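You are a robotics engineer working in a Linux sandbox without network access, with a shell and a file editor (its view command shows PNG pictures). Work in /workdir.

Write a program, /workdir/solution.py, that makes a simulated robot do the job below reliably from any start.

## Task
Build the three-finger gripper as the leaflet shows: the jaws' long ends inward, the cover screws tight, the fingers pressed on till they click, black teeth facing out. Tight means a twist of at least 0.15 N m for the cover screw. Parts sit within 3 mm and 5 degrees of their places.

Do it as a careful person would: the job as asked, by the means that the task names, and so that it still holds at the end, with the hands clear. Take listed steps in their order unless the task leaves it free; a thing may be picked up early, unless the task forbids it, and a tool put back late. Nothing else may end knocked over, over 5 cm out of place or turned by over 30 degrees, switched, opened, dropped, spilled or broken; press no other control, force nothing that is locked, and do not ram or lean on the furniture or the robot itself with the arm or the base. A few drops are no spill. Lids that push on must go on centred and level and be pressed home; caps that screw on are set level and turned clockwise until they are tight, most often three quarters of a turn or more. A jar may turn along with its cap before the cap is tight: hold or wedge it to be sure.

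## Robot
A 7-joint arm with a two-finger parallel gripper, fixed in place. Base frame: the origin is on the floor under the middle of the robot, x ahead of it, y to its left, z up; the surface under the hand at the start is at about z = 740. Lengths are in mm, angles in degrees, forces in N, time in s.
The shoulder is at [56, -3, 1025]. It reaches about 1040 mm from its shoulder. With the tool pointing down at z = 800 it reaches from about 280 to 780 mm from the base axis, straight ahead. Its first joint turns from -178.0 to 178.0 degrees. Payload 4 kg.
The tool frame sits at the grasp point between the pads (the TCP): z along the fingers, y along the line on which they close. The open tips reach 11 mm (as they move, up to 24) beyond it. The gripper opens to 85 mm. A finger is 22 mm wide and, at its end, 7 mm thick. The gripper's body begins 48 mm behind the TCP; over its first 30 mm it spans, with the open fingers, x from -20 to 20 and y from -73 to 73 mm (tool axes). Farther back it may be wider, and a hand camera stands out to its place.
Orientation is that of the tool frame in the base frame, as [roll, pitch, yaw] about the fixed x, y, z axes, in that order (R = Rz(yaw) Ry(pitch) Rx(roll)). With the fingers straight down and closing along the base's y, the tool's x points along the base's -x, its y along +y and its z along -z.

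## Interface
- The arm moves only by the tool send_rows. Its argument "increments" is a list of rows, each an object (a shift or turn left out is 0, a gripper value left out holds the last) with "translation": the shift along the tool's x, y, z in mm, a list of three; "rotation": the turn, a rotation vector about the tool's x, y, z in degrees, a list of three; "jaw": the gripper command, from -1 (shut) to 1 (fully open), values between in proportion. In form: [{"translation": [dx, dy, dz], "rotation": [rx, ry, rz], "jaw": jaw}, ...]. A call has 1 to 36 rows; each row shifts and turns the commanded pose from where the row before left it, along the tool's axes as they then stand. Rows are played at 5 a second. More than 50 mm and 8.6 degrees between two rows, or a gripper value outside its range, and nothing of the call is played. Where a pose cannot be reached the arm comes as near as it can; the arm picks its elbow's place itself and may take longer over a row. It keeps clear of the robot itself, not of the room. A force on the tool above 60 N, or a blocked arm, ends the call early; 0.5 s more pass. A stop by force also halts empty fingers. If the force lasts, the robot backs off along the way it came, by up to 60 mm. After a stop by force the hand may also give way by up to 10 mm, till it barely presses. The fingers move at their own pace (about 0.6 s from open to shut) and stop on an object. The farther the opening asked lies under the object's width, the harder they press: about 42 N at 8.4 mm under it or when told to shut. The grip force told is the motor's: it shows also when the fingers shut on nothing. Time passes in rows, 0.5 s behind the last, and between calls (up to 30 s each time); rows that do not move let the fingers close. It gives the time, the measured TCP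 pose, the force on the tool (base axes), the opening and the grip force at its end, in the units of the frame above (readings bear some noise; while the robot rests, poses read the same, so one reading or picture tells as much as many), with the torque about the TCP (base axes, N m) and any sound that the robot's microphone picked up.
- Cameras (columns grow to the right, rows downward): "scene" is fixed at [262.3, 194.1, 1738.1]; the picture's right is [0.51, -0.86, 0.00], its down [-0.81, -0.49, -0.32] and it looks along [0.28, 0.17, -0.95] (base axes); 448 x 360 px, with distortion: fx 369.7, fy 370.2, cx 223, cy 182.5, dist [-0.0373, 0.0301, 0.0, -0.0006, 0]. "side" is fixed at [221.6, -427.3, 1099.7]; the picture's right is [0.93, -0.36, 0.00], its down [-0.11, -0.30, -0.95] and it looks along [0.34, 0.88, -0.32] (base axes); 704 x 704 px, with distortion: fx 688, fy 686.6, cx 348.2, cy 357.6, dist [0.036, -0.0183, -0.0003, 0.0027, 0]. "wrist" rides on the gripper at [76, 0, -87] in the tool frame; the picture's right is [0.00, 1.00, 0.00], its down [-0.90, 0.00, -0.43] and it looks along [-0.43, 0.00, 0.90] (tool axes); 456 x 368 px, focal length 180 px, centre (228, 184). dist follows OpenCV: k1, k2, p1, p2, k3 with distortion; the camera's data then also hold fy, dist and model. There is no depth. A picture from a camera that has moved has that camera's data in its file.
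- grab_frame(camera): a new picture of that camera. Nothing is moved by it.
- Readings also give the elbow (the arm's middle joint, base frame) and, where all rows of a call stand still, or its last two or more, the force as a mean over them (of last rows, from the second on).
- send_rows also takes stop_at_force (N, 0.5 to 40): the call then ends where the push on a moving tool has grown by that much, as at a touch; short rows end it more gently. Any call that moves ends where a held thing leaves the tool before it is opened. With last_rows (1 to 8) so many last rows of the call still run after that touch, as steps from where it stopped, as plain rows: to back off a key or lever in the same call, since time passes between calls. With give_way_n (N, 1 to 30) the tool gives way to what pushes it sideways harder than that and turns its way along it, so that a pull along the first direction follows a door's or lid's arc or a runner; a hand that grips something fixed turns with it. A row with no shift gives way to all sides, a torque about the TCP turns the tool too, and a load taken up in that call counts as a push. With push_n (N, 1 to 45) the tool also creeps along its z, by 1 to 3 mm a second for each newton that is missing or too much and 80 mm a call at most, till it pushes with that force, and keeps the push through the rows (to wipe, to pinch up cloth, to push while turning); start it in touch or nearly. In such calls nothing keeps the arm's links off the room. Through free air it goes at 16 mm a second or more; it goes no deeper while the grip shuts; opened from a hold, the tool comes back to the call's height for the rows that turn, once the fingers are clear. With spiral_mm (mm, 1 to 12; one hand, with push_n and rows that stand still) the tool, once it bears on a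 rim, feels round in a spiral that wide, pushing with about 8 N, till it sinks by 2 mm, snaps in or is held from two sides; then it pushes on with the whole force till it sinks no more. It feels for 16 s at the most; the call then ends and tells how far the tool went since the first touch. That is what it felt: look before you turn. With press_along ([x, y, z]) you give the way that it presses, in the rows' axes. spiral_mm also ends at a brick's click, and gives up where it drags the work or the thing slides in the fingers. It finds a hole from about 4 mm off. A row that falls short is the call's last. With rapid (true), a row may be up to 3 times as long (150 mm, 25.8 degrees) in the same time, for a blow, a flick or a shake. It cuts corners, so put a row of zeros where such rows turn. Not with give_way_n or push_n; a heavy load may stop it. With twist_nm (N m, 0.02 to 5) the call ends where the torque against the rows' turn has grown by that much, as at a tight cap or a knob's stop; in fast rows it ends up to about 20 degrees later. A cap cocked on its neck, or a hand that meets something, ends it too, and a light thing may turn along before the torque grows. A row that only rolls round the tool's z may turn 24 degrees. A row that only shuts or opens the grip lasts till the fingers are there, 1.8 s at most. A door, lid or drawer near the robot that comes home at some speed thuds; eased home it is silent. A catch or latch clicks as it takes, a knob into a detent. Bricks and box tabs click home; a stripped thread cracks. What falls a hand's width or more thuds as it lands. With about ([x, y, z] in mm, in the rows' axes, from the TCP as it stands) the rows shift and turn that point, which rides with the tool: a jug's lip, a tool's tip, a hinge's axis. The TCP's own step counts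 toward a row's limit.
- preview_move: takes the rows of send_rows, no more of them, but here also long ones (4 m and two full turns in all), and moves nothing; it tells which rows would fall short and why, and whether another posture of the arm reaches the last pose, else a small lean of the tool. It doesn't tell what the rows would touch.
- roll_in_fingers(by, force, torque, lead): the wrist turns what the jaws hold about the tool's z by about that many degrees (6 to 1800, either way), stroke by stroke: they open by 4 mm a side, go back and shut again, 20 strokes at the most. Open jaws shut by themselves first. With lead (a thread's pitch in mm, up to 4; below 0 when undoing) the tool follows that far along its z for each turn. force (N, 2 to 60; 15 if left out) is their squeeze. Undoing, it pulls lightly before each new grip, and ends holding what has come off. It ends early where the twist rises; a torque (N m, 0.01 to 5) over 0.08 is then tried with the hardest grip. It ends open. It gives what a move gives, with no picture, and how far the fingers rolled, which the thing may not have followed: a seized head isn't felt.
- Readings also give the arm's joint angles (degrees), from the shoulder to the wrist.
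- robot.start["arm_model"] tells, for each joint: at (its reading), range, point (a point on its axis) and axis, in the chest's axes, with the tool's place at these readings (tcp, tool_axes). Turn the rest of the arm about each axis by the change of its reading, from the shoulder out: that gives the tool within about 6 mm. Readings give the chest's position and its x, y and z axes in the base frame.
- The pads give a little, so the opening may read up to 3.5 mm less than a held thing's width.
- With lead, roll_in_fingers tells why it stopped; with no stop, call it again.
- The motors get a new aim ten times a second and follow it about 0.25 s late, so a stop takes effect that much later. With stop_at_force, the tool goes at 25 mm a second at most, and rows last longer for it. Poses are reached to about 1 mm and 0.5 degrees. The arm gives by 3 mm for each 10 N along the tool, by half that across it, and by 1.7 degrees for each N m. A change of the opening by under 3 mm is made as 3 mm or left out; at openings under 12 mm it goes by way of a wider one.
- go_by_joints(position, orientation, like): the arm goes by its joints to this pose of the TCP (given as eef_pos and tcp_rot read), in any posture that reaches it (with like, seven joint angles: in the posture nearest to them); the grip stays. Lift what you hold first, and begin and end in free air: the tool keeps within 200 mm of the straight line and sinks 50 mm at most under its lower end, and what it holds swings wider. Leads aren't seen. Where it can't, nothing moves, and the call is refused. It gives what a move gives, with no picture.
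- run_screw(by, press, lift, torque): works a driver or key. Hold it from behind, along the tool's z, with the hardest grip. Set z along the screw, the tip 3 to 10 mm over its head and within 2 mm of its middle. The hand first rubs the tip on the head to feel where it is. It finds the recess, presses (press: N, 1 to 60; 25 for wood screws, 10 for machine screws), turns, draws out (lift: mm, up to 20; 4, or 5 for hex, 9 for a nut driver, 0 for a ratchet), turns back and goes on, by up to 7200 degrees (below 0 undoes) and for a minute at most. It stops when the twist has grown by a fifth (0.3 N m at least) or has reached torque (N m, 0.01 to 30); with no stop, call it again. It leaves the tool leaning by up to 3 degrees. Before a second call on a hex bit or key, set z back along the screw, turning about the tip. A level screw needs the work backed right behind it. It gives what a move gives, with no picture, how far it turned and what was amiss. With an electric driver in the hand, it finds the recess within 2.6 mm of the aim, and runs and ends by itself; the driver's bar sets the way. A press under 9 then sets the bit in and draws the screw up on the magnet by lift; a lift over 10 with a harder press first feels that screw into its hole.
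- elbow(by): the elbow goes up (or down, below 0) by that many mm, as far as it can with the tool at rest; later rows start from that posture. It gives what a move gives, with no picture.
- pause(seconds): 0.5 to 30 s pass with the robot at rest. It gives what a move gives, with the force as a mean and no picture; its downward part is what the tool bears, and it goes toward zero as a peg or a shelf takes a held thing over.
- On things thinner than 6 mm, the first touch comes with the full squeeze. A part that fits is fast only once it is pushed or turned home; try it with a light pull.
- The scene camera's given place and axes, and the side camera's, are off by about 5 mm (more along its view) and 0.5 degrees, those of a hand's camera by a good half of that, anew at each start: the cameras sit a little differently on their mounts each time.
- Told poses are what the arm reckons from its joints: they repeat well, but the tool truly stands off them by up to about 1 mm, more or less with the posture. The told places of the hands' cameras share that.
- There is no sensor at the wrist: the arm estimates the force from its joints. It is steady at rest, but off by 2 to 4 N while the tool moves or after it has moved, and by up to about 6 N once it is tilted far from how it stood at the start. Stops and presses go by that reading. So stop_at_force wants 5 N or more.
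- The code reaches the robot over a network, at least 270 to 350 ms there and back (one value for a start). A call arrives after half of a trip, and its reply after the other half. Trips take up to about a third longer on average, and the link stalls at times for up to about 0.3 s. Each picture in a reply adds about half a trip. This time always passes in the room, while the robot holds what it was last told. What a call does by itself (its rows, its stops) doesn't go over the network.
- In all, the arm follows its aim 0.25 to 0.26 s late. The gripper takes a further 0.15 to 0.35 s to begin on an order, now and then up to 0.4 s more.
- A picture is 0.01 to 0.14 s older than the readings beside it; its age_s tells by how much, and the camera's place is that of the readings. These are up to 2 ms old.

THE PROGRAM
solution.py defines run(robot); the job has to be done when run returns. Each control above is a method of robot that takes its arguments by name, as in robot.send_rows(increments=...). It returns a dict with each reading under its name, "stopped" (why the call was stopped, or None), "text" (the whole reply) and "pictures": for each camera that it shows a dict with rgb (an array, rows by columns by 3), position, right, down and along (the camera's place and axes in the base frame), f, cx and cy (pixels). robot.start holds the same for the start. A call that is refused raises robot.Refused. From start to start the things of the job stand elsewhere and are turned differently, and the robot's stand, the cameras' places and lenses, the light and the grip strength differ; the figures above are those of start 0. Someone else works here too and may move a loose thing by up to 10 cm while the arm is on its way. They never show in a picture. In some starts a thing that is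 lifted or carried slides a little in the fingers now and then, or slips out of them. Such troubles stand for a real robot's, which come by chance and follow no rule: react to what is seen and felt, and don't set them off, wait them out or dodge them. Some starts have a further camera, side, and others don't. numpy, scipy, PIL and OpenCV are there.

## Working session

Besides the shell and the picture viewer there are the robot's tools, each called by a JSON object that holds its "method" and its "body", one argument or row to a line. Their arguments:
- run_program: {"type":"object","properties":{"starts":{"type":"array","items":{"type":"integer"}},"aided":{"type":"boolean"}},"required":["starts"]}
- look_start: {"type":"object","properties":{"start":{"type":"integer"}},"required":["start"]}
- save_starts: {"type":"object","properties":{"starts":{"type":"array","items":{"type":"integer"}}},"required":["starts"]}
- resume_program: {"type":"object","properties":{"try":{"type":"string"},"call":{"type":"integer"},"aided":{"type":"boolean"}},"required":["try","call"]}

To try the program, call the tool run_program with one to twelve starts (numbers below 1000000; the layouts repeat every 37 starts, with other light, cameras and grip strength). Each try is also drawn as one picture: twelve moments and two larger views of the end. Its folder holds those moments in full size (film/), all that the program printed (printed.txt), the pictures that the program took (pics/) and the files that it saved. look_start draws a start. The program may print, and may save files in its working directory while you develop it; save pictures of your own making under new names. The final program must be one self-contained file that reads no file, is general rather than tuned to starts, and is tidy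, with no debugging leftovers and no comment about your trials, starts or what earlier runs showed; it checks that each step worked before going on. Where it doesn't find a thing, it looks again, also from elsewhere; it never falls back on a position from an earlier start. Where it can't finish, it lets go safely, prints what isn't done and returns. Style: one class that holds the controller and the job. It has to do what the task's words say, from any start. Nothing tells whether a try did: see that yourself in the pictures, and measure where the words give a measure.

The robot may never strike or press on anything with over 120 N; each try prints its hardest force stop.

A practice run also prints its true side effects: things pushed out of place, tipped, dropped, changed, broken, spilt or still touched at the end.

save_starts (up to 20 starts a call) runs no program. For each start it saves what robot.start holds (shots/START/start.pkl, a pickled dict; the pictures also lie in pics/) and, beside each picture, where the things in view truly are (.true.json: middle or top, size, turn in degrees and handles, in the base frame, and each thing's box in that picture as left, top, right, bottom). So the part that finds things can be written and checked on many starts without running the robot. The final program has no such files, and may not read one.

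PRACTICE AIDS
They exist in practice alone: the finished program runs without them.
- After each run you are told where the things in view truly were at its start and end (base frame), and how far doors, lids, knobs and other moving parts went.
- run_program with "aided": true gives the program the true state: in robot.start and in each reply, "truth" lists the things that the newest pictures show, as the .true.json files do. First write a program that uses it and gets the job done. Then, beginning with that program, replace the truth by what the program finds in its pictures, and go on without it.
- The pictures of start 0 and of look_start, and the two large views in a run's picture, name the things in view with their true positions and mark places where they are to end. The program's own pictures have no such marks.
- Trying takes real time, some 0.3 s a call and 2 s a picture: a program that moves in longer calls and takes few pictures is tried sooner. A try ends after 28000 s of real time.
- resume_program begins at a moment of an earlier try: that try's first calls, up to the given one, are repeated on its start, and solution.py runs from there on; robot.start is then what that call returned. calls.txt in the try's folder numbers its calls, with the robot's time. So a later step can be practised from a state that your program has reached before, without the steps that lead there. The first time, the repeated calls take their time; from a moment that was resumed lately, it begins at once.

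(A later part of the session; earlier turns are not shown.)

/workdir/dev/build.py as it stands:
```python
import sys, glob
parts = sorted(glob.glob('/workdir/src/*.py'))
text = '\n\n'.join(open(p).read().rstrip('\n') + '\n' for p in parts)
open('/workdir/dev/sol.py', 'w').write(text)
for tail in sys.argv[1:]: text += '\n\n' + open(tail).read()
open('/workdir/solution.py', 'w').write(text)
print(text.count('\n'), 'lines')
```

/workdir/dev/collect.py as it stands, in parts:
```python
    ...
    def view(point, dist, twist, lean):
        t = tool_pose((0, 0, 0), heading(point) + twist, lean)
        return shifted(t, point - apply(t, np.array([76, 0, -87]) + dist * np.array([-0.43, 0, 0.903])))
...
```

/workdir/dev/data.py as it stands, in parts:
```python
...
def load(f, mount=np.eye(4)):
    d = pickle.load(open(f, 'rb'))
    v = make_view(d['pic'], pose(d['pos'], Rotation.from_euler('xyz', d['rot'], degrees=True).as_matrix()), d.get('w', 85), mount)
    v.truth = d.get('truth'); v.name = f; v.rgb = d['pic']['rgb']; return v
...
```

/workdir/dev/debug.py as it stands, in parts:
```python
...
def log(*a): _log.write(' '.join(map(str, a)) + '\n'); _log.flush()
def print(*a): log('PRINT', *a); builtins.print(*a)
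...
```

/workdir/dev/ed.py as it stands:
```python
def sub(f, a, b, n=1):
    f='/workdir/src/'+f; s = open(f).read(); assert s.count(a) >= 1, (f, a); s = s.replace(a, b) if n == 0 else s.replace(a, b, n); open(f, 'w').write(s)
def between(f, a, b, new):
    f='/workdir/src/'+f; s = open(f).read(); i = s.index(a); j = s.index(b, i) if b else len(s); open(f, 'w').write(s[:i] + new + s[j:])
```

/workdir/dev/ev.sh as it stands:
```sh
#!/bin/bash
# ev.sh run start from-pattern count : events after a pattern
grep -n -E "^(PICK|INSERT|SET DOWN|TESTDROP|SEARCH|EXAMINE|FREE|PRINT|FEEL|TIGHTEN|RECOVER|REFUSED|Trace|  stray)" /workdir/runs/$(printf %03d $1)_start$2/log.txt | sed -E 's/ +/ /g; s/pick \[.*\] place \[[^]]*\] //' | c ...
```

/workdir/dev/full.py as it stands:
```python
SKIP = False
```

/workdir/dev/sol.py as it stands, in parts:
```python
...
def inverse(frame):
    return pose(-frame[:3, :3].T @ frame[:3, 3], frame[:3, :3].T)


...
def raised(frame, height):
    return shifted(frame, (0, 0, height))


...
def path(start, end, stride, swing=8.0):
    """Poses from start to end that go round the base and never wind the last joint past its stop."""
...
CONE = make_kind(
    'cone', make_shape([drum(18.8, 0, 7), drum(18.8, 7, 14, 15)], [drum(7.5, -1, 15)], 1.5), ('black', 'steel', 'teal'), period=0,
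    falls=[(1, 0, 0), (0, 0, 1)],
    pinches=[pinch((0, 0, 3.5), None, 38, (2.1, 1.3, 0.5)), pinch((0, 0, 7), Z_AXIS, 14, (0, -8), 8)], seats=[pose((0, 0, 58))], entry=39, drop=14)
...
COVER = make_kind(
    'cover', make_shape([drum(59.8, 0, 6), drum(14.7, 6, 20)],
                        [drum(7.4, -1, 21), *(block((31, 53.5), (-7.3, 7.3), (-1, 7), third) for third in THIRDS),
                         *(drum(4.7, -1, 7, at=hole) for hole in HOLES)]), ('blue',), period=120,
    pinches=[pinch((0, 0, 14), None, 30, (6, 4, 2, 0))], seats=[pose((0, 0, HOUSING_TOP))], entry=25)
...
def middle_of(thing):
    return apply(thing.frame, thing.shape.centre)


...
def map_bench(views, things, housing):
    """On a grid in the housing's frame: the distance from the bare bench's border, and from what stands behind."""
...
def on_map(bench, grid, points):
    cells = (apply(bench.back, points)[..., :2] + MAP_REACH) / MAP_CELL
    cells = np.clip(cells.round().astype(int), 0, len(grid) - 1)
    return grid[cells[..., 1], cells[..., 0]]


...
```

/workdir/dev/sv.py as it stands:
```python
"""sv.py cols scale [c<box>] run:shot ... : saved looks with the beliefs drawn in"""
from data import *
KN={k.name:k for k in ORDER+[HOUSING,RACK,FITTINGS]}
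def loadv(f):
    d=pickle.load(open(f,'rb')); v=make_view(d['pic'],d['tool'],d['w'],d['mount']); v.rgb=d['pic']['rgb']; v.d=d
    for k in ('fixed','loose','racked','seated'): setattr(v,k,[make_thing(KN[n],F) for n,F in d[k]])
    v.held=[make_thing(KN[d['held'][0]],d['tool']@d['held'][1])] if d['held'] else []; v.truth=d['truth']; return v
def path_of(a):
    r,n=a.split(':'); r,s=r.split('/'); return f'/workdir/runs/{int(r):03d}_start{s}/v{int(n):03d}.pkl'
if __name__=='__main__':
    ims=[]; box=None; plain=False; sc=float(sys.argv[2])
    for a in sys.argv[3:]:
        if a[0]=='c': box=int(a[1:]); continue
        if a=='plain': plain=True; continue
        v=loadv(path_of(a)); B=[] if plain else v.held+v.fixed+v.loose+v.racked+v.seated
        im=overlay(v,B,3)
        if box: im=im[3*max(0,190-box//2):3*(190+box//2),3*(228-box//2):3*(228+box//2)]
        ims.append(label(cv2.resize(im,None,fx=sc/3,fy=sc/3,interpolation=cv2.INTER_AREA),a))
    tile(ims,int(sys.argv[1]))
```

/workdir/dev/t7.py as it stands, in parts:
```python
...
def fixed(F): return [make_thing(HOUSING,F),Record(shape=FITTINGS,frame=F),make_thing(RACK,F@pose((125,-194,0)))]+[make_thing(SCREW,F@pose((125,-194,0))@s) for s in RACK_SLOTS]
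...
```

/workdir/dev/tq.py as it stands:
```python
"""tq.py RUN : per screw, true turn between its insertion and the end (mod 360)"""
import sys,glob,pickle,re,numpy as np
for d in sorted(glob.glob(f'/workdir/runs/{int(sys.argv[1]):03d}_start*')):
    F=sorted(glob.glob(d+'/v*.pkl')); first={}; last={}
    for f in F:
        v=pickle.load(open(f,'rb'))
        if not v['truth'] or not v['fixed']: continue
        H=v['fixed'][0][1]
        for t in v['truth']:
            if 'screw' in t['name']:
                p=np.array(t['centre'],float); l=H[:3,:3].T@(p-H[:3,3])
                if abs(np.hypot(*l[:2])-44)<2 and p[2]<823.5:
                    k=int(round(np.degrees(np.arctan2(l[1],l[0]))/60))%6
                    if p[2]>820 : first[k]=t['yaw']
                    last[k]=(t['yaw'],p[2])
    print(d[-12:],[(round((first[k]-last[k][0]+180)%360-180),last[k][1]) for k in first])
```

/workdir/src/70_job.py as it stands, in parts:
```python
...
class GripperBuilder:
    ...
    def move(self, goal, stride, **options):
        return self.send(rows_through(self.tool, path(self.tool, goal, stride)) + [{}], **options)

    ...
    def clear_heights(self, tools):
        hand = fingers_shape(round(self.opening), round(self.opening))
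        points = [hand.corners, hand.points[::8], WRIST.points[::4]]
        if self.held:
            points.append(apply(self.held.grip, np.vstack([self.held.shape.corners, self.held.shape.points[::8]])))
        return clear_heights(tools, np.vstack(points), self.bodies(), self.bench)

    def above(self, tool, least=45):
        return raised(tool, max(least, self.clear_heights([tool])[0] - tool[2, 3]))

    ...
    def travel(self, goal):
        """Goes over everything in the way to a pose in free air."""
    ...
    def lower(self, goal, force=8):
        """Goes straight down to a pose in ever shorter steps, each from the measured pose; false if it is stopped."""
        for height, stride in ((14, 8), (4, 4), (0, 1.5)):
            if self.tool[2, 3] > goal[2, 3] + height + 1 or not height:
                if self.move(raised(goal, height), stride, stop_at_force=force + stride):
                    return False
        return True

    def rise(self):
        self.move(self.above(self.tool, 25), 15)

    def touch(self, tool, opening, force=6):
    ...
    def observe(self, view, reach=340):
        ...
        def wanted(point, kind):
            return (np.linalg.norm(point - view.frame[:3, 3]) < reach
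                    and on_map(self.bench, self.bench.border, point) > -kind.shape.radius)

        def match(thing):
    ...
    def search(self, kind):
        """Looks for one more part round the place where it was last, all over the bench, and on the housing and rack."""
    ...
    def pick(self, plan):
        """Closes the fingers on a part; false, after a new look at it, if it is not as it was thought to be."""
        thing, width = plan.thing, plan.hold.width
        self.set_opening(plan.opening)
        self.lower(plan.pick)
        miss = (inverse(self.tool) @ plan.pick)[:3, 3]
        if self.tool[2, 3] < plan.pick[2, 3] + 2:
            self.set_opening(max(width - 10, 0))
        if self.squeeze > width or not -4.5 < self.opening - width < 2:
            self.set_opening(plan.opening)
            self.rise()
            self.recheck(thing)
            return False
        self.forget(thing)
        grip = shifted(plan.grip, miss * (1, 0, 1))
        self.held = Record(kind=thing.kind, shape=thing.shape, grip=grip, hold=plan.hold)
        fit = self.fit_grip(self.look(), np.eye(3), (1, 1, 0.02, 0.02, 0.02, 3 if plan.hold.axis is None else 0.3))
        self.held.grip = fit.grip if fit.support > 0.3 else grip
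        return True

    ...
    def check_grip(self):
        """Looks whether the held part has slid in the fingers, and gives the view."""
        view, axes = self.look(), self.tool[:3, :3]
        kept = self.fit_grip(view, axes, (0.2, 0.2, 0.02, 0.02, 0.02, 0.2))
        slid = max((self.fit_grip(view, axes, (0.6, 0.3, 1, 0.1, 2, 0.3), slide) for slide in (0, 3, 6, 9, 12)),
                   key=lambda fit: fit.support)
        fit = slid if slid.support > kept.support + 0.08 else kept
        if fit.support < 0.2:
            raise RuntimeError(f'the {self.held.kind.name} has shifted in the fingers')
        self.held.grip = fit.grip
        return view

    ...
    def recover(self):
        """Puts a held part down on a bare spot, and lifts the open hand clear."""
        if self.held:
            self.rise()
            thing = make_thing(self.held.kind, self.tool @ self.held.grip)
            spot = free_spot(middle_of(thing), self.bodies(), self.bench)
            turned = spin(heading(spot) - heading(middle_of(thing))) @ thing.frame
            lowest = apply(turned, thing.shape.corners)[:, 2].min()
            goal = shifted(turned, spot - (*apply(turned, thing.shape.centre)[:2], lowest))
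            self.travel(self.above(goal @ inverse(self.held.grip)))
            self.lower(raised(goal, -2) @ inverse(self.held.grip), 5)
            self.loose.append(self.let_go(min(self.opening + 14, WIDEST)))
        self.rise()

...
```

```bash
cd /workdir/dev; python3 tq.py 29 | tail -14; n=$(grep -n "does not reach" ../runs/029_start41/log.txt | head -1 | cut -d: -f1); sed -n "$((n-24)),$((n+60))p" ../runs/029_start41/log.txt | sed -E 's/ +/ /g' | cut -c1-220
```

```text
/029_start38 [(17, np.float64(815.0)), (18, np.float64(815.0)), (19, np.float64(815.0))]
/029_start40 [(17, np.float64(815.0)), (16, np.float64(815.0)), (16, np.float64(815.0))]
/029_start41 [(24, np.float64(815.0)), (27, np.float64(815.0)), (26, np.float64(815.0))]
/029_start43 [(14, np.float64(815.0)), (17, np.float64(815.0)), (18, np.float64(815.0))]
/029_start48 [(15, np.float64(815.0)), (15, np.float64(815.0)), (16, np.float64(815.0))]
/029_start50 [(19, np.float64(815.0)), (17, np.float64(815.0)), (18, np.float64(815.0))]
/029_start53 [(18, np.float64(815.0)), (18, np.float64(815.0)), (18, np.float64(815.0))]
/029_start54 [(17, np.float64(815.0)), (22, np.float64(815.0)), (19, np.float64(815.0))]
/029_start56 [(15, np.float64(815.0)), (16, np.float64(815.0)), (15, np.float64(815.0))]
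/029_start65 [(18, np.float64(815.0)), (22, np.float64(815.0)), (20, np.float64(815.0))]
/029_start68 [(12, np.float64(815.0)), (25, np.float64(815.0)), (23, np.float64(815.0))]
/029_start71 [(10, np.float64(815.0)), (24, np.float64(815.0)), (23, np.float64(815.0))]
 #119 t280 send4 {'stop_at_force': 9} [435.4 336. 777.4] [ 88.4 -40.1 -0.1] F [-0.2 1.4 2.8] w 38.0 q [-23. 81. 77. 29.] 
 #120 t282 send5 {'stop_at_force': 6.5} [435.7 336.1 774.9] [ 88.6 -39.8 0.2] F [-1.5 -0.1 7.3] w 38.0 q [-23. 81. 77. 29.] 
 #121 t284 send2 [435.8 336.1 774.9] [ 88.6 -39.7 0.2] F [-0.8 0.4 3.2] w 50.2 q [-23. 81. 77. 30.] 
 #122 t286 send6 [434.8 336.4 797. ] [ 88.5 -39.7 0.2] F [-0.4 0.6 4. ] w 50.2 q [-23. 81. 79. 31.] 
 #123 t288 send3 [435.3 336.3 822.3] [ 88.5 -39.7 0.2] F [-0.7 0.4 2.8] w 50.2 q [-24. 81. 81. 33.] 
 #124 t300 send36 [451.8 314.7 818.6] [-89.2 -39.9 0.1] F [-2.6 -1.3 -3.4] w 50.2 q [-18. 88. 57. -54.] 
 #125 t301 send1 [451.6 314.8 818.6] [-89.1 -39.8 0. ] F [-2.5 -1.4 -3.5] w 50.2 q [-18. 88. 57. -54.] 
 #126 t302 send1 [451.6 314.8 818.5] [-89.1 -39.8 0. ] F [-2.6 -1.3 -3.5] w 50.2 q [-18. 88. 57. -54.] 
 look 24
 observe 24 0.5s ['cone 0.76'] loose 9
 #128 t314 send29 [165.1 -54.3 811. ] [-41.6 -40. 0.1] F [-1.1 -0.7 -0.9] w 50.2 q [ -4. 133. 48. -5.] 
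 #129 t316 send2 [165.2 -54.3 811. ] [-41.6 -40. 0.1] F [-1.1 -0.4 -0.9] w 46.0 q [ -4. 133. 48. -5.] 
 #130 t317 send1 [165.2 -54.3 811. ] [-41.6 -40. 0.1] F [-1.1 -0.6 -0.7] w 46.0 q [ -4. 133. 48. -5.] 
 look 25
 observe 25 0.0s [] loose 9
 #132 t324 send15 [161.8 -50.6 830.9] [-25.4 -19.7 -0.2] F [-2.1 -1.6 -0.5] w 46.0 q [-51. 145. 39. -42.] {'out of reach, approached as far as the arm can': 'row 7 (row 7: joint 4 at its end (1 is at the shoulder); short
 #133 t325 elbo0 {'by': 300} [161.7 -50.5 830.9] [-25.5 -19.7 -0.2] F [-2.2 -1.7 -0.4] w 46.0 q [-51. 145. 39. -41.] {'out of reach, approached as far as the arm can': 'row 1'}
 #134 t327 send11 [162.5 -50.9 831.1] [-24.9 -19.2 0. ] F [-1.8 -1.4 -0.4] w 46.0 q [-58. 145. 41. -48.] {'out of reach, approached as far as the arm can': 'row 2 (row 2: joint 4 at its end (1 is at the shoulder); short 
 #135 t328 elbo0 {'by': 300} [162.6 -50.8 831.1] [-24.9 -19.2 0. ] F [-1.8 -1.6 -0.2] w 46.0 q [-55. 145. 40. -45.] {'out of reach, approached as far as the arm can': 'row 1'}
 #136 t331 send7 [162.9 -51.2 939.3] [-24.9 -19.2 0. ] F [-1.1 0. -0.5] w 46.0 q [-95. 134. 66. -15.] 
 #137 t335 send17 [ 506.3 -158.2 1049.4] [-25.1 -0.4 -0.1] F [-2.2 0.7 -0.6] w 46.0 q [-58. 75. 86. -46.] 
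 #138 t339 go_b0 [ 506.4 -158.3 1049.5] [-0.1 17.8 -0. ] F [-0.9 0.9 2.2] w 46.0 q [ 0. 97. 55. 3.] 
 #139 t345 send20 [259.4 -77.9 915.5] [ 0.2 13.9 0.2] F [-0.2 1.7 -0.6] w 46.0 q [-46. 145. 39. 50.] {'out of reach, approached as far as the arm can': 'row 14 (row 14: joint 4 at its end (1 is at the shoulder); short by
 #140 t346 elbo0 {'by': 300} [259.5 -78. 915.6] [ 0.2 13.9 0.2] F [0.3 1.7 0.1] w 46.0 q [-42. 145. 37. 45.] {'out of reach, approached as far as the arm can': 'row 1'}
PRINT Setback: the arm does not reach a pose.
RECOVER
 #141 t348 send3 [259.4 -77.6 940.4] [ 0.2 13.9 0.2] F [0.1 0.5 1.8] w 46.0 q [-37. 141. 46. 45.] 
 #142 t355 send10 [169.1 -49. 810.7] [ 1.2 -39.9 -0.3] F [-1.1 -3. -1.1] w 46.0 q [-46. 130. 60. -38.] 
 #143 t358 elbo0 {'by': 300} [168.6 -49.3 811.1] [ 1.3 -40. -0.4] F [-0.3 -3. -1.4] w 46.0 q [-18. 131. 52. -14.] {'out of reach, approached as far as the arm can': 'row 1'}
 #144 t359 send1 [168.6 -49.3 811.1] [ 1.3 -39.9 -0.4] F [-0.5 -3.1 -1.4] w 46.0 q [-18. 131. 52. -14.] 
 look 26
 observe 26 0.0s [] loose 9
 #146 t366 send19 [165.5 -46.7 829.8] [-26.9 -19.9 -0.5] F [0.8 0. 0.6] w 46.0 q [-32. 145. 36. -26.] {'out of reach, approached as far as the arm can': 'row 8 (row 8: joint 4 at its end (1 is at the shoulder); short by 
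 #147 t367 elbo0 {'by': 300} [165.5 -46.7 829.8] [-26.9 -20. -0.5] F [ 0.6 -0.1 0.8] w 46.0 q [-31. 145. 36. -26.] {'out of reach, approached as far as the arm can': 'row 1'}
 #148 t368 send13 [165.9 -47. 830.2] [-27.7 -19.5 -0.4] F [ 1.2 -0.3 1. ] w 46.0 q [-43. 145. 37. -36.] {'out of reach, approached as far as the arm can': 'row 2 (row 2: joint 4 at its end (1 is at the shoulder); short b
 #149 t370 elbo0 {'by': 300} [165.9 -47. 830.2] [-27.7 -19.5 -0.4] F [ 1.2 -0.3 0.9] w 46.0 q [-43. 145. 37. -36.] {'out of reach, approached as far as the arm can': 'row 1'}
 #150 t372 send7 [166.2 -46.3 939.9] [-27.8 -19.5 -0. ] F [-0.8 -1.8 -1. ] w 46.0 q [-51. 134. 67. -6.] 
 #151 t376 send16 [ 510.5 -144.3 1048.4] [-27.7 -0.3 -0.2] F [-1.8 0.3 0.5] w 46.0 q [-50. 76. 84. -45.] 
 #152 t380 go_b0 [ 510.2 -144.5 1049.8] [-0.2 17.8 0.1] F [0.2 2.4 1.2] w 46.0 q [ 0. 97. 55. 3.] 
 #153 t384 send20 [242.3 -65. 903.4] [-54.6 13.6 -0.1] F [0.5 0.2 0.2] w 46.0 q [-31. 145. 36. -78.] {'out of reach, approached as far as the arm can': 'row 15 (row 15: joint 4 at its end (1 is at the shoulder); short by
 #154 t385 elbo0 {'by': 300} [242.4 -64.9 903.4] [-54.5 13.6 -0.1] F [0.5 0.2 0.4] w 46.0 q [-31. 145. 36. -78.] {'out of reach, approached as far as the arm can': 'row 1'}
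PRINT Setback: the arm does not reach a pose.
RECOVER
 #155 t386 send3 [242.4 -64.9 903.4] [-54.5 13.6 -0.1] F [0.4 0.2 0.3] w 46.0 q [-31. 145. 36. -78.] {'out of reach, approached as far as the arm can': "row 1 (row 1: the arm would meet the robot's body; short by 12.0 mm
 #156 t396 send26 [163.3 -53.4 810.2] [-57.1 -40.2 0.2] F [-0.4 -1.1 -0.1] w 46.0 q [-34. 135. 45. -34.] 
 #157 t398 elbo0 {'by': 300} [162.8 -53.8 810.3] [-57. -40.2 0.2] F [-0.8 -0.6 -0.2] w 46.0 q [ -9. 136. 45. -10.] {'out of reach, approached as far as the arm can': 'row 1'}
 #158 t399 send1 [162.9 -53.9 810.2] [-57. -40.2 0.2] F [-0.8 -0.5 -0.2] w 46.0 q [ -9. 136. 45. -10.] 
 look 27
 observe 27 0.0s [] loose 9
 #160 t405 send11 [162.5 -50.9 823.5] [-60.6 -26.6 -0.2] F [-1.2 0.5 0.5] w 46.0 q [-20. 145. 35. -22.] {'out of reach, approached as far as the arm can': 'row 4 (row 4: joint 4 at its end (1 is at the shoulder); short b
 #161 t407 send9 [163. -51.4 823.6] [-60.4 -26.3 0.2] F [-1.4 0.3 0.4] w 46.0 q [-28. 145. 34. -28.] {'out of reach, approached as far as the arm can': 'row 2 (row 2: joint 4 at its end (1 is at the shoulder); short by 6
 #162 t408 elbo0 {'by': 300} [162.9 -51.3 823.7] [-60.4 -26.3 0.3] F [-1.5 0.2 0.2] w 46.0 q [-28. 145. 34. -28.] {'out of reach, approached as far as the arm can': 'row 1'}
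 #163 t410 send7 [163.5 -51.1 940.7] [-60.5 -26.3 0.3] F [-1.4 -1.6 -0.2] w 46.0 q [-30. 134. 68. -18.] 
 #164 t414 send16 [ 505.8 -159.3 1048.3] [-60.5 -0.2 -0.1] F [-2.5 1.4 0.5] w 46.0 q [-37. 76. 82. -72.] 
 #165 t419 go_b0 [ 505.4 -159.4 1050.4] [ 0.1 17.9 -0.2] F [-0.7 1.1 1.1] w 46.0 q [-2. 97. 55. 3.] 
 #166 t423 send20 [242.5 -65. 903.2] [-55.2 13.3 -0. ] F [-1. -0.8 2.5] w 46.0 q [-24. 145. 37. -80.] {'out of reach, approached as far as the arm can': 'row 15 (row 15: joint 4 at its end (1 is at the shoulder); short b
PRINT Setback: the arm does not reach a pose.
RECOVER
 #167 t424 send3 [242.4 -65. 911. ] [-55.1 13.3 0.1] F [-1.5 -2.7 1.3] w 46.0 q [-23. 144. 39. -77.] {'out of reach, approached as far as the arm can': "row 1 (row 1: the arm would meet the robot's body; short by 5.0 mm 
 #168 t434 send26 [163.1 -54.2 811. ] [-57.1 -40.1 -0.1] F [ 0.3 -0.9 -2.4] w 46.0 q [-24. 136. 44. -25.] 
 #169 t436 send1 [163.2 -54.2 811. ] [-57.1 -40.1 -0.1] F [ 0.4 -0.8 -2.5] w 46.0 q [-24. 136. 44. -25.] 
 look 28
 observe 28 0.0s [] loose 9
 #171 t447 send28 [458. 296.5 815.2] [-92.7 -50.1 0.1] F [-0.9 -4.8 -1.4] w 46.0 q [-38. 89. 53. -60.] 
 #172 t449 elbo0 {'by': 300} [458. 296.2 815.3] [-92.7 -50.1 0.2] F [ 0.3 -5.5 -0.8] w 46.0 q [-14. 90. 62. -43.] {'out of reach, approached as far as the arm can': 'row 1'}
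 #173 t451 send2 [458.1 296.2 815.3] [-92.7 -50.1 0.1] F [ 0.3 -5.4 -1.2] w 50.2 q [-14. 90. 62. -43.] 
 #174 t452 send1 [458.1 296.2 815.3] [-92.7 -50.1 0.1] F [ 0.3 -5.6 -1. ] w 50.2 q [-14. 90. 62. -43.] 
 look 29
 observe 29 0.4s [] loose 9
 #176 t462 send23 [449.2 303.3 860.9] [-0.2 11.9 -0.1] F [-1.9 -0.6 -1.2] w 50.2 q [-12. 105. 33. -17.] 
 #177 t463 send1 [449.3 303.4 860.9] [-0.2 11.9 -0.1] F [-2. -0.6 -1. ] w 50.2 q [-12. 105. 33. -17.] 
 look 30
 observe 30 0.6s ['cove 0.81', 'cone 0.81'] loose 9
 #179 t474 send20 [450.8 317.1 815. ] [ 70.1 -49.9 0. ] F [ 0.5 -0.8 4.1] w 50.2 q [-12. 60. 97. 31.] 
PICK cone@[453.1 306.9 747. ] y-0 tilt180 score 0.81 standing price 26.0 w38/50/46 pick [ 35.2 550.9 770.2 69.8 -50. 0. ] place [ 38.7 553.3 760.7 -98.7 64. 0. ] true [453.0, 307.0, 747.0] y122.0 tilt180 err[ 0.1 -0.1 0.
 #180 t476 send5 {'stop_at_force': 16} [449.8 317.5 784.2] [ 70. -49.9 0. ] F [ 2.9 -0.5 4. ] w 50.2 q [-12. 60. 95. 29.] 
 #181 t478 send4 {'stop_at_force': 12} [450.2 317.5 774.1] [ 69.5 -49.9 0. ] F [1.3 1.3 2.4] w 50.2 q [-12. 59. 94. 29.] 
 #182 t479 send4 {'stop_at_force': 9.5} [450.4 317.4 769.5] [ 70. -49.9 0. ] F [1. 1.1 3. ] w 50.2 q [-12. 59. 94. 29.] 
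 #183 t481 send2 [450.5 317.7 770.7] [ 69.9 -49.9 -0.1] F [1.7 0.8 3.1] w 38.0 q [-12. 59. 94. 29.] 
 #184 t482 send1 [450.5 317.7 770.7] [ 69.9 -49.9 -0.1] F [1.7 1. 3. ] w 38.0 q [-12. 59. 94. 29.] 
 look 31
 grip pick sup 0.26 shift [-0.4 0. -0.6] turn [0. 0. 0.] cone@[453.4 307.2 748.2] y105 tilt180 true [454.0, 307.0, 747.0] y122.0 tilt180 err[-0.6 0.2 1.2]
SET DOWN
 #186 t491 send36 [433.4 342.7 806.7] [-89.3 57.8 0.3] F [2. 0.9 3.7] w 38.0 q [ 50. 76. 68. -115.] 
 #187 t493 send4 [432.7 345.1 805. ] [-98.3 64.4 -0.6] F [0.7 1.9 3.6] w 38.0 q [ 51. 62. 85. -118.] 
```

```bash
cd /workdir/dev && W=200 ./ev.sh 29 41 | head -24; cat > t1.py <<'E'
from sv import *
for n in range(10,32):
    v=loadv(path_of(f'29/41:{n}'))
    print(n,[ (middle_of(x).round(), round(float(x.frame[2,2]),1)) for x in v.loose if x.kind is CONE])
E
python3 t1.py; python3 sv.py 3 1 29/41:18 29/41:19 29/41:20 29/41:21 29/41:24 29/41:25
```

```text
62:PICK piston@[621.1 401.2 772.5] y-0 tilt0 score 0.85 seated price 1.5 w14/26/26 true [621.0, 401.0, 772.0] y166.0 tilt0 err[0.1 0.2 0.5]
70:INSERT piston [574.4 0.4 772. ] tool [574.5 0.3 839.4]
89:PICK gland ring@[442.6 237.9 744. ] y-0 tilt0 score 0.82 seated price 1.1 w55/67/67 true [442.0, 238.0, 744.0] y125.0 tilt0 err[ 0.6 -0.1 0. ]
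97:INSERT gland ring [574.5 0.4 812. ] tool [574.8 0.1 833.9]
116:FEEL -0.3
124:PICK cone@[397.4 348.2 747. ] y-0 tilt0 score 0.79 seated price 0.9 w38/50/50 true [397.0, 348.0, 747.0] y79.0 tilt0 err[0.4 0.2 0. ]
132:INSERT cone [574.5 0.4 812. ] tool [575.3 0.3 838.2]
134:PRINT Setback: the part slipped out of the fingers.
135:RECOVER
137:SEARCH cone
155:PICK cone@[556.4 113.9 747. ] y-0 tilt180 score 0.86 lying price 19.2 w38/50/50 true [557.0, 114.0, 747.0] y-43.0 tilt180 err[-0.6 -0.1 0. ]
163:SET DOWN
193:PRINT Setback: the arm does not reach a pose.
194:RECOVER
210:PRINT Setback: the arm does not reach a pose.
211:RECOVER
225:PRINT Setback: the arm does not reach a pose.
226:RECOVER
243:PICK cone@[453.1 306.9 747. ] y-0 tilt180 score 0.81 standing price 26.0 w38/50/46 true [453.0, 307.0, 747.0] y122.0 tilt180 err[ 0.1 -0.1 0. ]
251:SET DOWN
271:PICK cone@[438.5 340.4 747. ] y-0 tilt0 score 0.80 seated price 0.9 w38/50/50 true [439.0, 340.0, 747.0] y97.0 tilt0 err[-0.5 0.4 0. ]
279:INSERT cone [574.5 0.4 812. ] tool [574.5 -0. 837.3]
298:FEEL -0.6
308:PICK jaw@[443.7 -90.3 757. ] y157 tilt0 score 0.90 seated price 0.2 w12/24/24 true [444.0, -91.0, 757.0] y157.0 tilt0 err[-0.3 0.7 0. ]
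10 []
11 [(array([161., -47., 747.]), 1.0), (array([397., 348., 747.]), 1.0)]
12 [(array([161., -47., 747.]), 1.0), (array([397., 348., 747.]), 1.0)]
13 [(array([161., -47., 747.]), 1.0), (array([397., 348., 747.]), 1.0)]
14 [(array([161., -47., 747.]), 1.0), (array([397., 348., 747.]), 1.0)]
15 [(array([161., -47., 747.]), 1.0), (array([397., 349., 747.]), 1.0)]
16 [(array([161., -47., 747.]), 1.0), (array([397., 349., 747.]), 1.0)]
17 [(array([161., -47., 747.]), 1.0), (array([397., 349., 747.]), 1.0)]
18 [(array([161., -47., 747.]), 1.0)]
19 [(array([161., -47., 747.]), 1.0)]
20 [(array([161., -47., 747.]), 1.0)]
21 [(array([161., -47., 747.]), 1.0), (array([557., 115., 747.]), -1.0)]
22 [(array([161., -47., 747.]), 1.0)]
23 [(array([161., -47., 747.]), 1.0)]
24 [(array([161., -47., 747.]), 1.0), (array([445., 323., 756.]), -0.5)]
25 [(array([161., -47., 747.]), 1.0), (array([454., 306., 747.]), -1.0)]
26 [(array([161., -47., 747.]), 1.0), (array([454., 306., 747.]), -1.0)]
27 [(array([161., -47., 747.]), 1.0), (array([454., 306., 747.]), -1.0)]
28 [(array([161., -47., 747.]), 1.0), (array([454., 306., 747.]), -1.0)]
29 [(array([161., -47., 747.]), 1.0), (array([454., 306., 747.]), -1.0)]
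30 [(array([161., -47., 747.]), 1.0), (array([454., 306., 747.]), -1.0)]
31 [(array([161., -47., 747.]), 1.0)]
```

View /workdir/view/a.png

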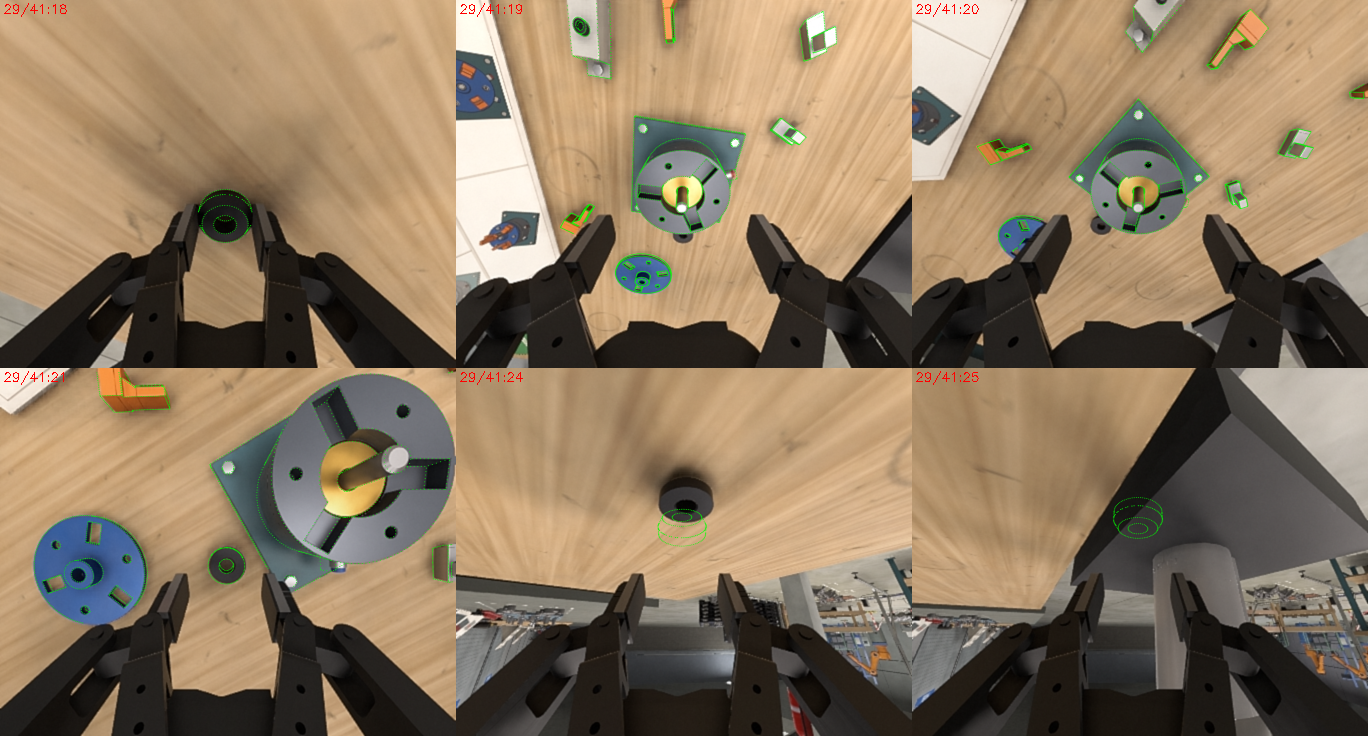

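```bash
cd /workdir/dev && cat > ph.py <<'E'
import re,glob,sys,pickle,numpy as np
for f in sorted(sum((glob.glob(f'/workdir/runs/{int(r):03d}_*') for r in sys.argv[1:]),[])):
    L=open(f+'/log.txt').read().split('\n'); i=[k for k,l in enumerate(L) if l.startswith('SURVEY')]
    if not i: continue
    T=[]
    for n in range(1,12):
        try: T+=pickle.load(open(f'{f}/v{n:03d}.pkl','rb'))['truth'] or []
        except FileNotFoundError: pass
    H=np.array(re.findall(r'\[([^\]]*)\]',L[i[0]])[0].split(),float); cnt=0
    for l in L[i[0]+1:]:
        if '@' not in l or not l.startswith('    '): break
        name=l.split('@')[0].split()[-1]; p=np.array(re.findall(r'\[([^\]]*)\]',l)[0].split(),float)
        d=min([np.linalg.norm(p-t['centre']) for t in T if t['name'].split()[-1]==name]+[999])
        if d>12: print(f.split('/')[-1],re.sub(' +',' ',l),'rel',(p-H).round()[:2],round(d))
        else: cnt+=1
    if cnt!=10: print(f.split('/')[-1],'true ones',cnt)
E
python3 ph.py 23 25 28 29
```

```text
023_start11  cone@[686. 352. 758.8] y-84 tilt90 0.61 526 rel [112.  51.] 17
023_start11  jaw@[426.9 245.1 759.4] y-75 tilt90 0.68 779 rel [-148.  -56.] 76
023_start11  cone@[674.2 367.5 758.8] y-173 tilt90 0.64 524 rel [100.  66.] 20
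023_start11 true ones 9
023_start13  cone@[519.4 421.8 758.8] y-172 tilt90 0.57 517 rel [-106.  223.] 15
023_start13 true ones 9
023_start25  cone@[ 473.1 -211.6 758.8] y118 tilt90 0.52 571 rel [-75. 125.] 18
023_start3  jaw@[627.2 4.6 759.4] y61 tilt90 0.61 418 rel [ 52. -96.] 92
023_start3  finger@[ 386.7 -160.4 768. ] y149 tilt0 0.67 829 rel [-188. -261.] 25
023_start3  cone@[449.8 400.9 758.8] y-53 tilt90 0.69 516 rel [-125.  300.] 17
023_start34  finger@[523.2 96.3 768. ] y-155 tilt0 0.60 430 rel [ -53. -204.] 26
023_start34  cone@[633.1 605.2 758.8] y-84 tilt90 0.61 542 rel [ 56. 305.] 18
023_start4  jaw@[ 169.1 -261.3 748.9] y-89 tilt90 0.52 788 rel [-406. -262.] 290
023_start4  jaw@[395.4 351.6 759.4] y-153 tilt90 0.50 414 rel [-180.  351.] 445
023_start4 true ones 9
023_start6  jaw@[167.8 269.3 748.9] y90 tilt90 0.52 654 rel [-407.  -31.] 263
023_start8  jaw@[490.8 58.9 757. ] y108 tilt0 0.76 594 rel [ -83. -142.] 12
025_start12  cone@[695.6 355.3 758.8] y16 tilt90 0.60 491 rel [120. 255.] 13
025_start12 true ones 9
025_start18  jaw@[ 168.1 -293.3 748.9] y-90 tilt90 0.53 665 rel [-407. -494.] 429
025_start18  cone@[481.9 419.3 758.8] y129 tilt90 0.61 610 rel [-93. 219.] 17
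025_start21  cone@[581.9 435.9 758.8] y-58 tilt90 0.53 1148 rel [  7. 336.] 205
025_start21  cone@[468. 249.6 758.8] y-36 tilt90 0.51 800 rel [-107.  150.] 21
025_start22  cone@[493.4 529.9 758.8] y-166 tilt90 0.58 442 rel [-82. 231.] 14
025_start22 true ones 9
025_start24  cone@[460. 561.2 758.8] y16 tilt90 0.60 488 rel [-114.  411.] 14
025_start24 true ones 9
025_start26  jaw@[ 167.8 -285.4 748.9] y-89 tilt90 0.55 1104 rel [-407. -486.] 435
025_start26  finger@[419.9 20.8 768. ] y76 tilt0 0.53 830 rel [-154. -180.] 23
025_start26  cone@[625.6 469.9 758.8] y30 tilt90 0.59 494 rel [ 51. 270.] 14
025_start26 true ones 9
025_start5  jaw@[ 167.2 -280.2 748.9] y-90 tilt90 0.54 702 rel [-407. -480.] 448
025_start5  jaw@[542.8 332.5 752.4] y-65 tilt132 0.56 883 rel [-32. 132.] 228
028_start0  cone@[476.9 675. 758.8] y60 tilt90 0.61 514 rel [-98. 375.] 14
028_start0 true ones 9
028_start10  cone@[610.4 472.1 758.8] y29 tilt90 0.59 479 rel [ 36. 272.] 14
028_start10 true ones 9
028_start14  cone@[552.5 213.8 758.8] y-112 tilt90 0.61 661 rel [-22. 114.] 21
028_start14  cone@[541.4 239.1 758.8] y-86 tilt90 0.57 685 rel [-33. 139.] 18
028_start23  cone@[528.6 -63.9 758.8] y82 tilt90 0.54 651 rel [ -46. -164.] 487
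028_start23  cone@[440.7 403.7 758.8] y-36 tilt90 0.60 650 rel [-134.  304.] 16
028_start32  jaw@[ 167.2 -289.4 748.9] y-89 tilt90 0.57 848 rel [-407. -489.] 507
028_start32  jaw@[466.9 226.8 757. ] y-136 tilt0 0.68 904 rel [-107.   27.] 92
028_start32 true ones 9
028_start33  jaw@[ 168.4 -248.5 748.9] y-89 tilt90 0.53 1292 rel [-407. -349.] 440
028_start33  jaw@[164.5 189.1 748.9] y-87 tilt90 0.50 715 rel [-411.   89.] 454
028_start36  cone@[394.9 417.8 758.8] y150 tilt90 0.66 562 rel [-180.  168.] 17
028_start7  jaw@[216.6 256.5 748.9] y89 tilt90 0.53 795 rel [-408.    6.] 266
028_start7  cone@[545.7 551. 758.8] y45 tilt90 0.59 471 rel [-78. 300.] 14
028_start7 true ones 9
029_start38  cone@[552.1 330. 758.8] y-75 tilt90 0.61 515 rel [-22. 230.] 15
029_start38  cone@[542.8 343.9 758.8] y1 tilt90 0.54 586 rel [-32. 244.] 16
029_start38 true ones 9
029_start40  cone@[709.2 40.4 758.8] y-163 tilt90 0.50 1513 rel [134. -59.] 456
029_start41  cone@[161. -46.9 747. ] y0 tilt0 0.51 2031 rel [-413.  -47.] 460
029_start43  jaw@[167.4 281.6 748.9] y90 tilt90 0.57 930 rel [-407.  -18.] 264
029_start50 true ones 9
029_start54  jaw@[ 168.1 -293.1 748.9] y-89 tilt90 0.54 806 rel [-406. -493.] 376
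029_start54  cone@[490.3 559.3 758.8] y-15 tilt90 0.58 569 rel [-84. 359.] 15
029_start54 true ones 9
029_start56  cone@[410.1 481.7 758.8] y-84 tilt90 0.65 639 rel [-164.  282.] 18
029_start56  jaw@[166.2 264.9 748.9] y91 tilt90 0.57 1336 rel [-408.   65.] 294
```

```bash
cd /workdir/dev && n=$(grep -n "go home" ../runs/029_start71/log.txt | head -1 | cut -d: -f1); sed -n "$((n-22)),$((n+4))p" ../runs/029_start71/log.txt | sed -E 's/ +/ /g' | cut -c1-240
```

```text
 look 57
 observe 57 0.2s ['fing 0.79'] loose 4
 #661 t1344 send4 [496.4 47.1 834.7] [-32.1 0.2 0.2] F [-0.2 -1. 1.8] w 34.4 q [ -1. 105. 42. -33.] 
PICK finger@[495.2 48.2 768. ] y153 tilt0 score 0.79 seated price 0.1 w22/34/34 pick [ 5.4 499.2 768.7 -32.2 -0. 0. ] place [ 25.5 614.8 846.7 34.5 -0.1 0. ] true [496.0, 49.0, 768.0] y151.0 tilt0 err[-0.8 -0.8 0. ]
 #662 t1347 send8 {'stop_at_force': 16} [496.2 47.3 782.5] [-32.1 0.2 0.2] F [-1.3 -2.4 3. ] w 34.4 q [ -0. 108. 34. -33.] 
 #663 t1348 send4 {'stop_at_force': 12} [497.5 47.4 772.4] [-32.1 -0.4 -0.2] F [-0.1 -1. 2.6] w 34.4 q [ -0. 107. 33. -33.] 
 #664 t1350 send4 {'stop_at_force': 9.5} [497.2 47.4 768.8] [-32.1 0.1 -0.3] F [-0.6 -1.2 1.8] w 34.4 q [ -0. 107. 32. -34.] 
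 #665 t1352 send2 [497.2 47.3 768.9] [-32.1 0.2 0.2] F [ 0.1 -1.5 1.4] w 22.1 q [ -0. 108. 32. -33.] 
 #666 t1353 send1 [497.2 47.3 768.9] [-32.1 0.2 0.2] F [ 0.1 -1.5 1.4] w 22.1 q [ -0. 108. 32. -33.] 
 look 58
 grip pick sup 0.47 shift [-0.1 0.7 0.1] turn [ 0. -0. 0.] finger@[495. 47.6 768.1] y153 tilt0 true [496.0, 49.0, 768.0] y154.0 tilt1 err[-1. -1.4 0.1]
INSERT finger [554. 262.8 818. ] tool [554.4 265. 846.8]
 #668 t1357 send16 [554.1 263.9 875.9] [34.5 -0.5 -0.1] F [-0.5 -3.8 5.1] w 18.1 q [-24. 75. 64. 18.] 
 #669 t1358 send1 [554. 264. 875.9] [34.5 -0.5 -0.1] F [-0.5 -3.8 5.1] w 18.1 q [-24. 75. 64. 18.] 
 look 59
 grip check sup 0.27 0.26 0.30 0.32 0.30 0.32 shift [-0. 0.2 -0. ] turn [0. 0. 0.] finger@[553.8 261.7 875.1] y-120 tilt1 true [547.0, 252.0, 844.0] y-119.0 tilt41 err[ 6.8 9.7 31.1]
 refit housing [-0. 0.1 -0. -0. ] sup 0.82 len 368
 #671 t1361 send4 {'stop_at_force': 12} [554.9 266.6 869.8] [34.2 0.1 0.3] F [-1.3 -3.7 8.4] w 18.1 q [-24. 75. 63. 18.] 
 #672 t1363 send6 {'stop_at_force': 9.5} [554.5 266.2 865.9] [34.4 0.3 0.2] F [-0.9 -2.6 12. ] w 18.1 q [-24. 76. 62. 18.] 
 #673 t1365 send10 {'stop_at_force': 7} [554.8 266.8 861.9] [34.3 0.2 -0.2] F [ 0.2 -2. 1.7] w 18.1 q [-24. 76. 61. 18.] stopped in row 8: the force on the tool changed by as much a 
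 #674 t1367 send13 {'stop_at_force': 9} [553.4 265.4 860.9] [34.3 -0.3 -0.1] F [-0.4 -4.1 2.6] w 18.1 q [-24. 76. 62. 18.] stopped in row 6: the force on the tool changed by as much a 
 #675 t1384 send8 {'push_n': 10, 'spiral_mm': 4} [549.9 262.7 859.4] [34.6 -0.4 -0.5] F [ 0.7 -6.3 9.3] w 18.1 q [-23. 77. 61. 18.] {'the tool went since the first touch': [-3.5, -2.5, -1.6]}
PRINT Setback: the finger does not go home.
RECOVER
 #676 t1386 send3 [547.9 265.6 880.5] [34.4 -0.3 -0.1] F [-0.8 -2. 1.1] w 18.1 q [-24. 76. 64. 18.] 
 #677 t1390 send14 [367. 410.8 813.1] [34.3 -0.4 -0.1] F [-0.5 -2.3 1.7] w 18.1 q [-26. 90. 51. 10.] 
 #678 t1392 elbo0 {'by': 300} [367. 411.2 813.1] [34.6 -0.4 0. ] F [-1.5 -1.8 0.8] w 18.1 q [-2. 90. 48. 28.] {'out of reach, approached as far as the arm can': 'row 1'}
```

```bash
cd /workdir/dev && cat > t1.py <<'E'
from sv import *
import re
lo=[]
for f in sorted(glob.glob('/workdir/runs/02[3589]_*')):
    if not os.path.exists(f+'/v010.pkl'): continue
    L=open(f+'/log.txt').read(); 
    n=int(re.findall(r'look (\d+)\n',L[:L.index('SURVEY')])[-1]); last=loadv(f'{f}/v{n+1:03d}.pkl')
    V=[loadv(f'{f}/v{k:03d}.pkl') for k in range(n-8,n+1)]
    for v in V: v.frame=v.told@last.d['mount']
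    b=map_bench(V,last.fixed,last.fixed[0]); T={}
    for v in V:
        for t in v.truth or []: T[(t['name'],tuple(np.round(np.array(t['centre'])/10)))]=t
    T=[t for t in T.values() if not any(w in t['name'] for w in ('leaflet','key'))]
    vals=sorted((float(on_map(b,b.border,np.array(t['centre']))),t['name'].split()[-1]) for t in T)
    ph=[(x.kind.name,float(on_map(b,b.border,middle_of(x)))) for x in last.loose if min(np.linalg.norm(middle_of(x)-t['centre']) for t in T)>100]
    print(f[-12:],[(round(a),n) for a,n in vals[:2]],ph)
E
OMP_NUM_THREADS=1 python3 t1.py
```

```text
s/023_start1 [(50, 'jaw'), (125, 'screw')] []
/023_start11 [(60, 'finger'), (75, 'jaw')] []
/023_start13 [(100, 'screw'), (100, 'screw')] []
/023_start25 [(100, 'finger'), (102, 'jaw')] []
s/023_start3 [(65, 'jaw'), (75, 'screw')] []
/023_start31 [(65, 'finger'), (105, 'screw')] []
/023_start34 [(51, 'jaw'), (57, 'cone')] []
s/023_start4 [(59, 'finger'), (120, 'screw')] [('jaw', -15.811388300841898)]
s/023_start6 [(80, 'screw'), (84, 'screw')] [('jaw', -15.0)]
s/023_start8 [(55, 'jaw'), (60, 'screw')] []
/025_start12 [(60, 'piston'), (100, 'jaw')] []
/025_start18 [(65, 'finger'), (105, 'screw')] [('jaw', -25.0)]
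s/025_start2 [(135, 'screw'), (148, 'screw')] []
/025_start20 [(-34, 'cover'), (85, 'finger')] []
/025_start21 [(70, 'ring'), (100, 'screw')] []
/025_start22 [(70, 'finger'), (101, 'screw')] []
/025_start23 [(60, 'finger'), (85, 'screw')] []
/025_start24 [(80, 'jaw'), (90, 'screw')] []
/025_start26 [(-35, 'cover'), (80, 'jaw')] [('jaw', -30.0)]
/025_start27 [(65, 'finger'), (75, 'piston')] []
s/025_start5 [(105, 'screw'), (105, 'screw')] [('jaw', -25.0)]
s/025_start9 [(100, 'screw'), (100, 'screw')] []
s/028_start0 [(-34, 'cover'), (110, 'cone')] []
/028_start10 [(60, 'screw'), (60, 'screw')] []
/028_start14 [(95, 'jaw'), (99, 'finger')] []
/028_start15 [(61, 'jaw'), (96, 'screw')] []
/028_start23 [(60, 'finger'), (85, 'screw')] []
/028_start29 [(80, 'screw'), (92, 'screw')] []
/028_start30 [(65, 'piston'), (75, 'finger')] []
/028_start32 [(90, 'jaw'), (95, 'screw')] [('jaw', -25.0)]
/028_start33 [(75, 'finger'), (75, 'jaw')] [('jaw', -20.0), ('jaw', -25.0)]
/028_start35 [(-38, 'cover'), (64, 'finger')] []
/028_start36 [(65, 'jaw'), (80, 'jaw')] []
s/028_start7 [(60, 'finger'), (60, 'finger')] [('jaw', -20.0)]
/029_start38 [(53, 'jaw'), (125, 'screw')] []
/029_start40 [(-35, 'cover'), (66, 'jaw')] []
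/029_start41 [(55, 'finger'), (115, 'screw')] [('cone', -26.92582403567252)]
/029_start43 [(85, 'screw'), (89, 'screw')] [('jaw', -15.0)]
/029_start48 [(55, 'finger'), (75, 'jaw')] []
/029_start50 [(100, 'screw'), (100, 'screw')] []
/029_start53 [(35, 'finger'), (86, 'cone')] []
/029_start54 [(85, 'finger'), (104, 'screw')] [('jaw', -25.0)]
/029_start56 [(-39, 'cover'), (80, 'jaw')] [('jaw', -25.0)]
/029_start65 [(50, 'finger'), (85, 'screw')] []
/029_start68 [(65, 'finger'), (110, 'screw')] []
/029_start71 [(54, 'cone'), (65, 'jaw')] []
```

```bash
cd /workdir/dev && python3 - <<'E'
from ed import *
sub('70_job.py','''            return (np.linalg.norm(point - view.frame[:3, 3]) < reach
                    and on_map(self.bench, self.bench.border, point) > -kind.shape.radius)
''','''            notch = kind.shape.radius * (kind is COVER)
            return (np.linalg.norm(point - view.frame[:3, 3]) < reach
                    and on_map(self.bench, self.bench.border, point) > -notch)
''')
sub('70_job.py','''grip=grip, hold=plan.hold)''','''grip=grip, hold=plan.hold, width=self.opening)''')
sub('70_job.py','''        if fit.support < 0.2:
''','''        if fit.support < 0.2 or abs(self.opening - self.held.width) > 3:
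''')
sub('70_job.py','''    def rise(self):
        self.move(self.above(self.tool, 25), 15)
''','''    def rise(self, least=25):
        self.move(self.above(self.tool, least), 15)
''')
sub('70_job.py','''        if self.held:
            self.rise()
''','''        if self.held:
            self.rise(60)
''')
sub('70_job.py','''            self.travel(self.above(goal @ inverse(self.held.grip)))
            self.lower(raised(goal, -2)''','''            self.travel(self.above(goal @ inverse(self.held.grip), 100))
            self.lower(raised(goal, -2)''')
E
cat > t1.py <<'E'
import re,glob
for f in sorted(glob.glob('/workdir/runs/02[3589]_*/log.txt')):
    L=open(f).read().split('\n'); w=w0=None
    for i,l in enumerate(L):
        m=re.search(r' w (\d+\.\d) q',l)
        if m: w=float(m.group(1))
        if 'grip pick' in l: w0=w
        if 'grip check' in l and abs(w-w0)>0.9: print(f.split('/')[3],i,w0,w,re.sub(' +',' ',l)[:220])
E
python3 t1.py
```

```text
029_start43 364 12.7 11.6  grip check sup 0.23 0.29 0.56 0.23 0.19 0.20 shift [-0.2 -0. 2.7] turn [ 0. 0.6 -0. ] screw@[529.7 300.2 840.7] y-150 tilt1 true [530.0, 301.0, 842.0] y-62.0 tilt0 err[-0.3 -0.8 -1.3]
029_start48 313 12.8 11.7  grip check sup 0.25 0.52 0.54 0.21 0.16 0.20 shift [-0.3 -0.1 2.6] turn [ 0. -0.2 0. ] screw@[596.9 338.7 841.8] y-150 tilt0 true [598.0, 339.0, 843.0] y-59.0 tilt1 err[-1.1 -0.3 -1.2]
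029_start71 374 12.8 11.5  grip check sup 0.42 0.44 0.19 0.17 0.11 0.29 shift [0.1 0. 0. ] turn [0. 0. 0.] screw@[530.7 299.9 843.2] y-150 tilt0 true [530.0, 301.0, 843.0] y-61.0 tilt1 err[ 0.7 -1.1 0.2]
029_start71 803 22.1 18.1  grip check sup 0.27 0.26 0.30 0.32 0.30 0.32 shift [-0. 0.2 -0. ] turn [0. 0. 0.] finger@[553.8 261.7 875.1] y-120 tilt1 true [547.0, 252.0, 844.0] y-119.0 tilt41 err[ 6.8 9.7 31.1]
```

```bash
cd /workdir/dev && sed -i 's/abs(self.opening - self.held.width) > 3:/abs(self.opening - self.held.width) > 2.5:/' ../src/70_job.py && python3 build.py full.py debug.py stress.py
```

```text
1764 lines
```

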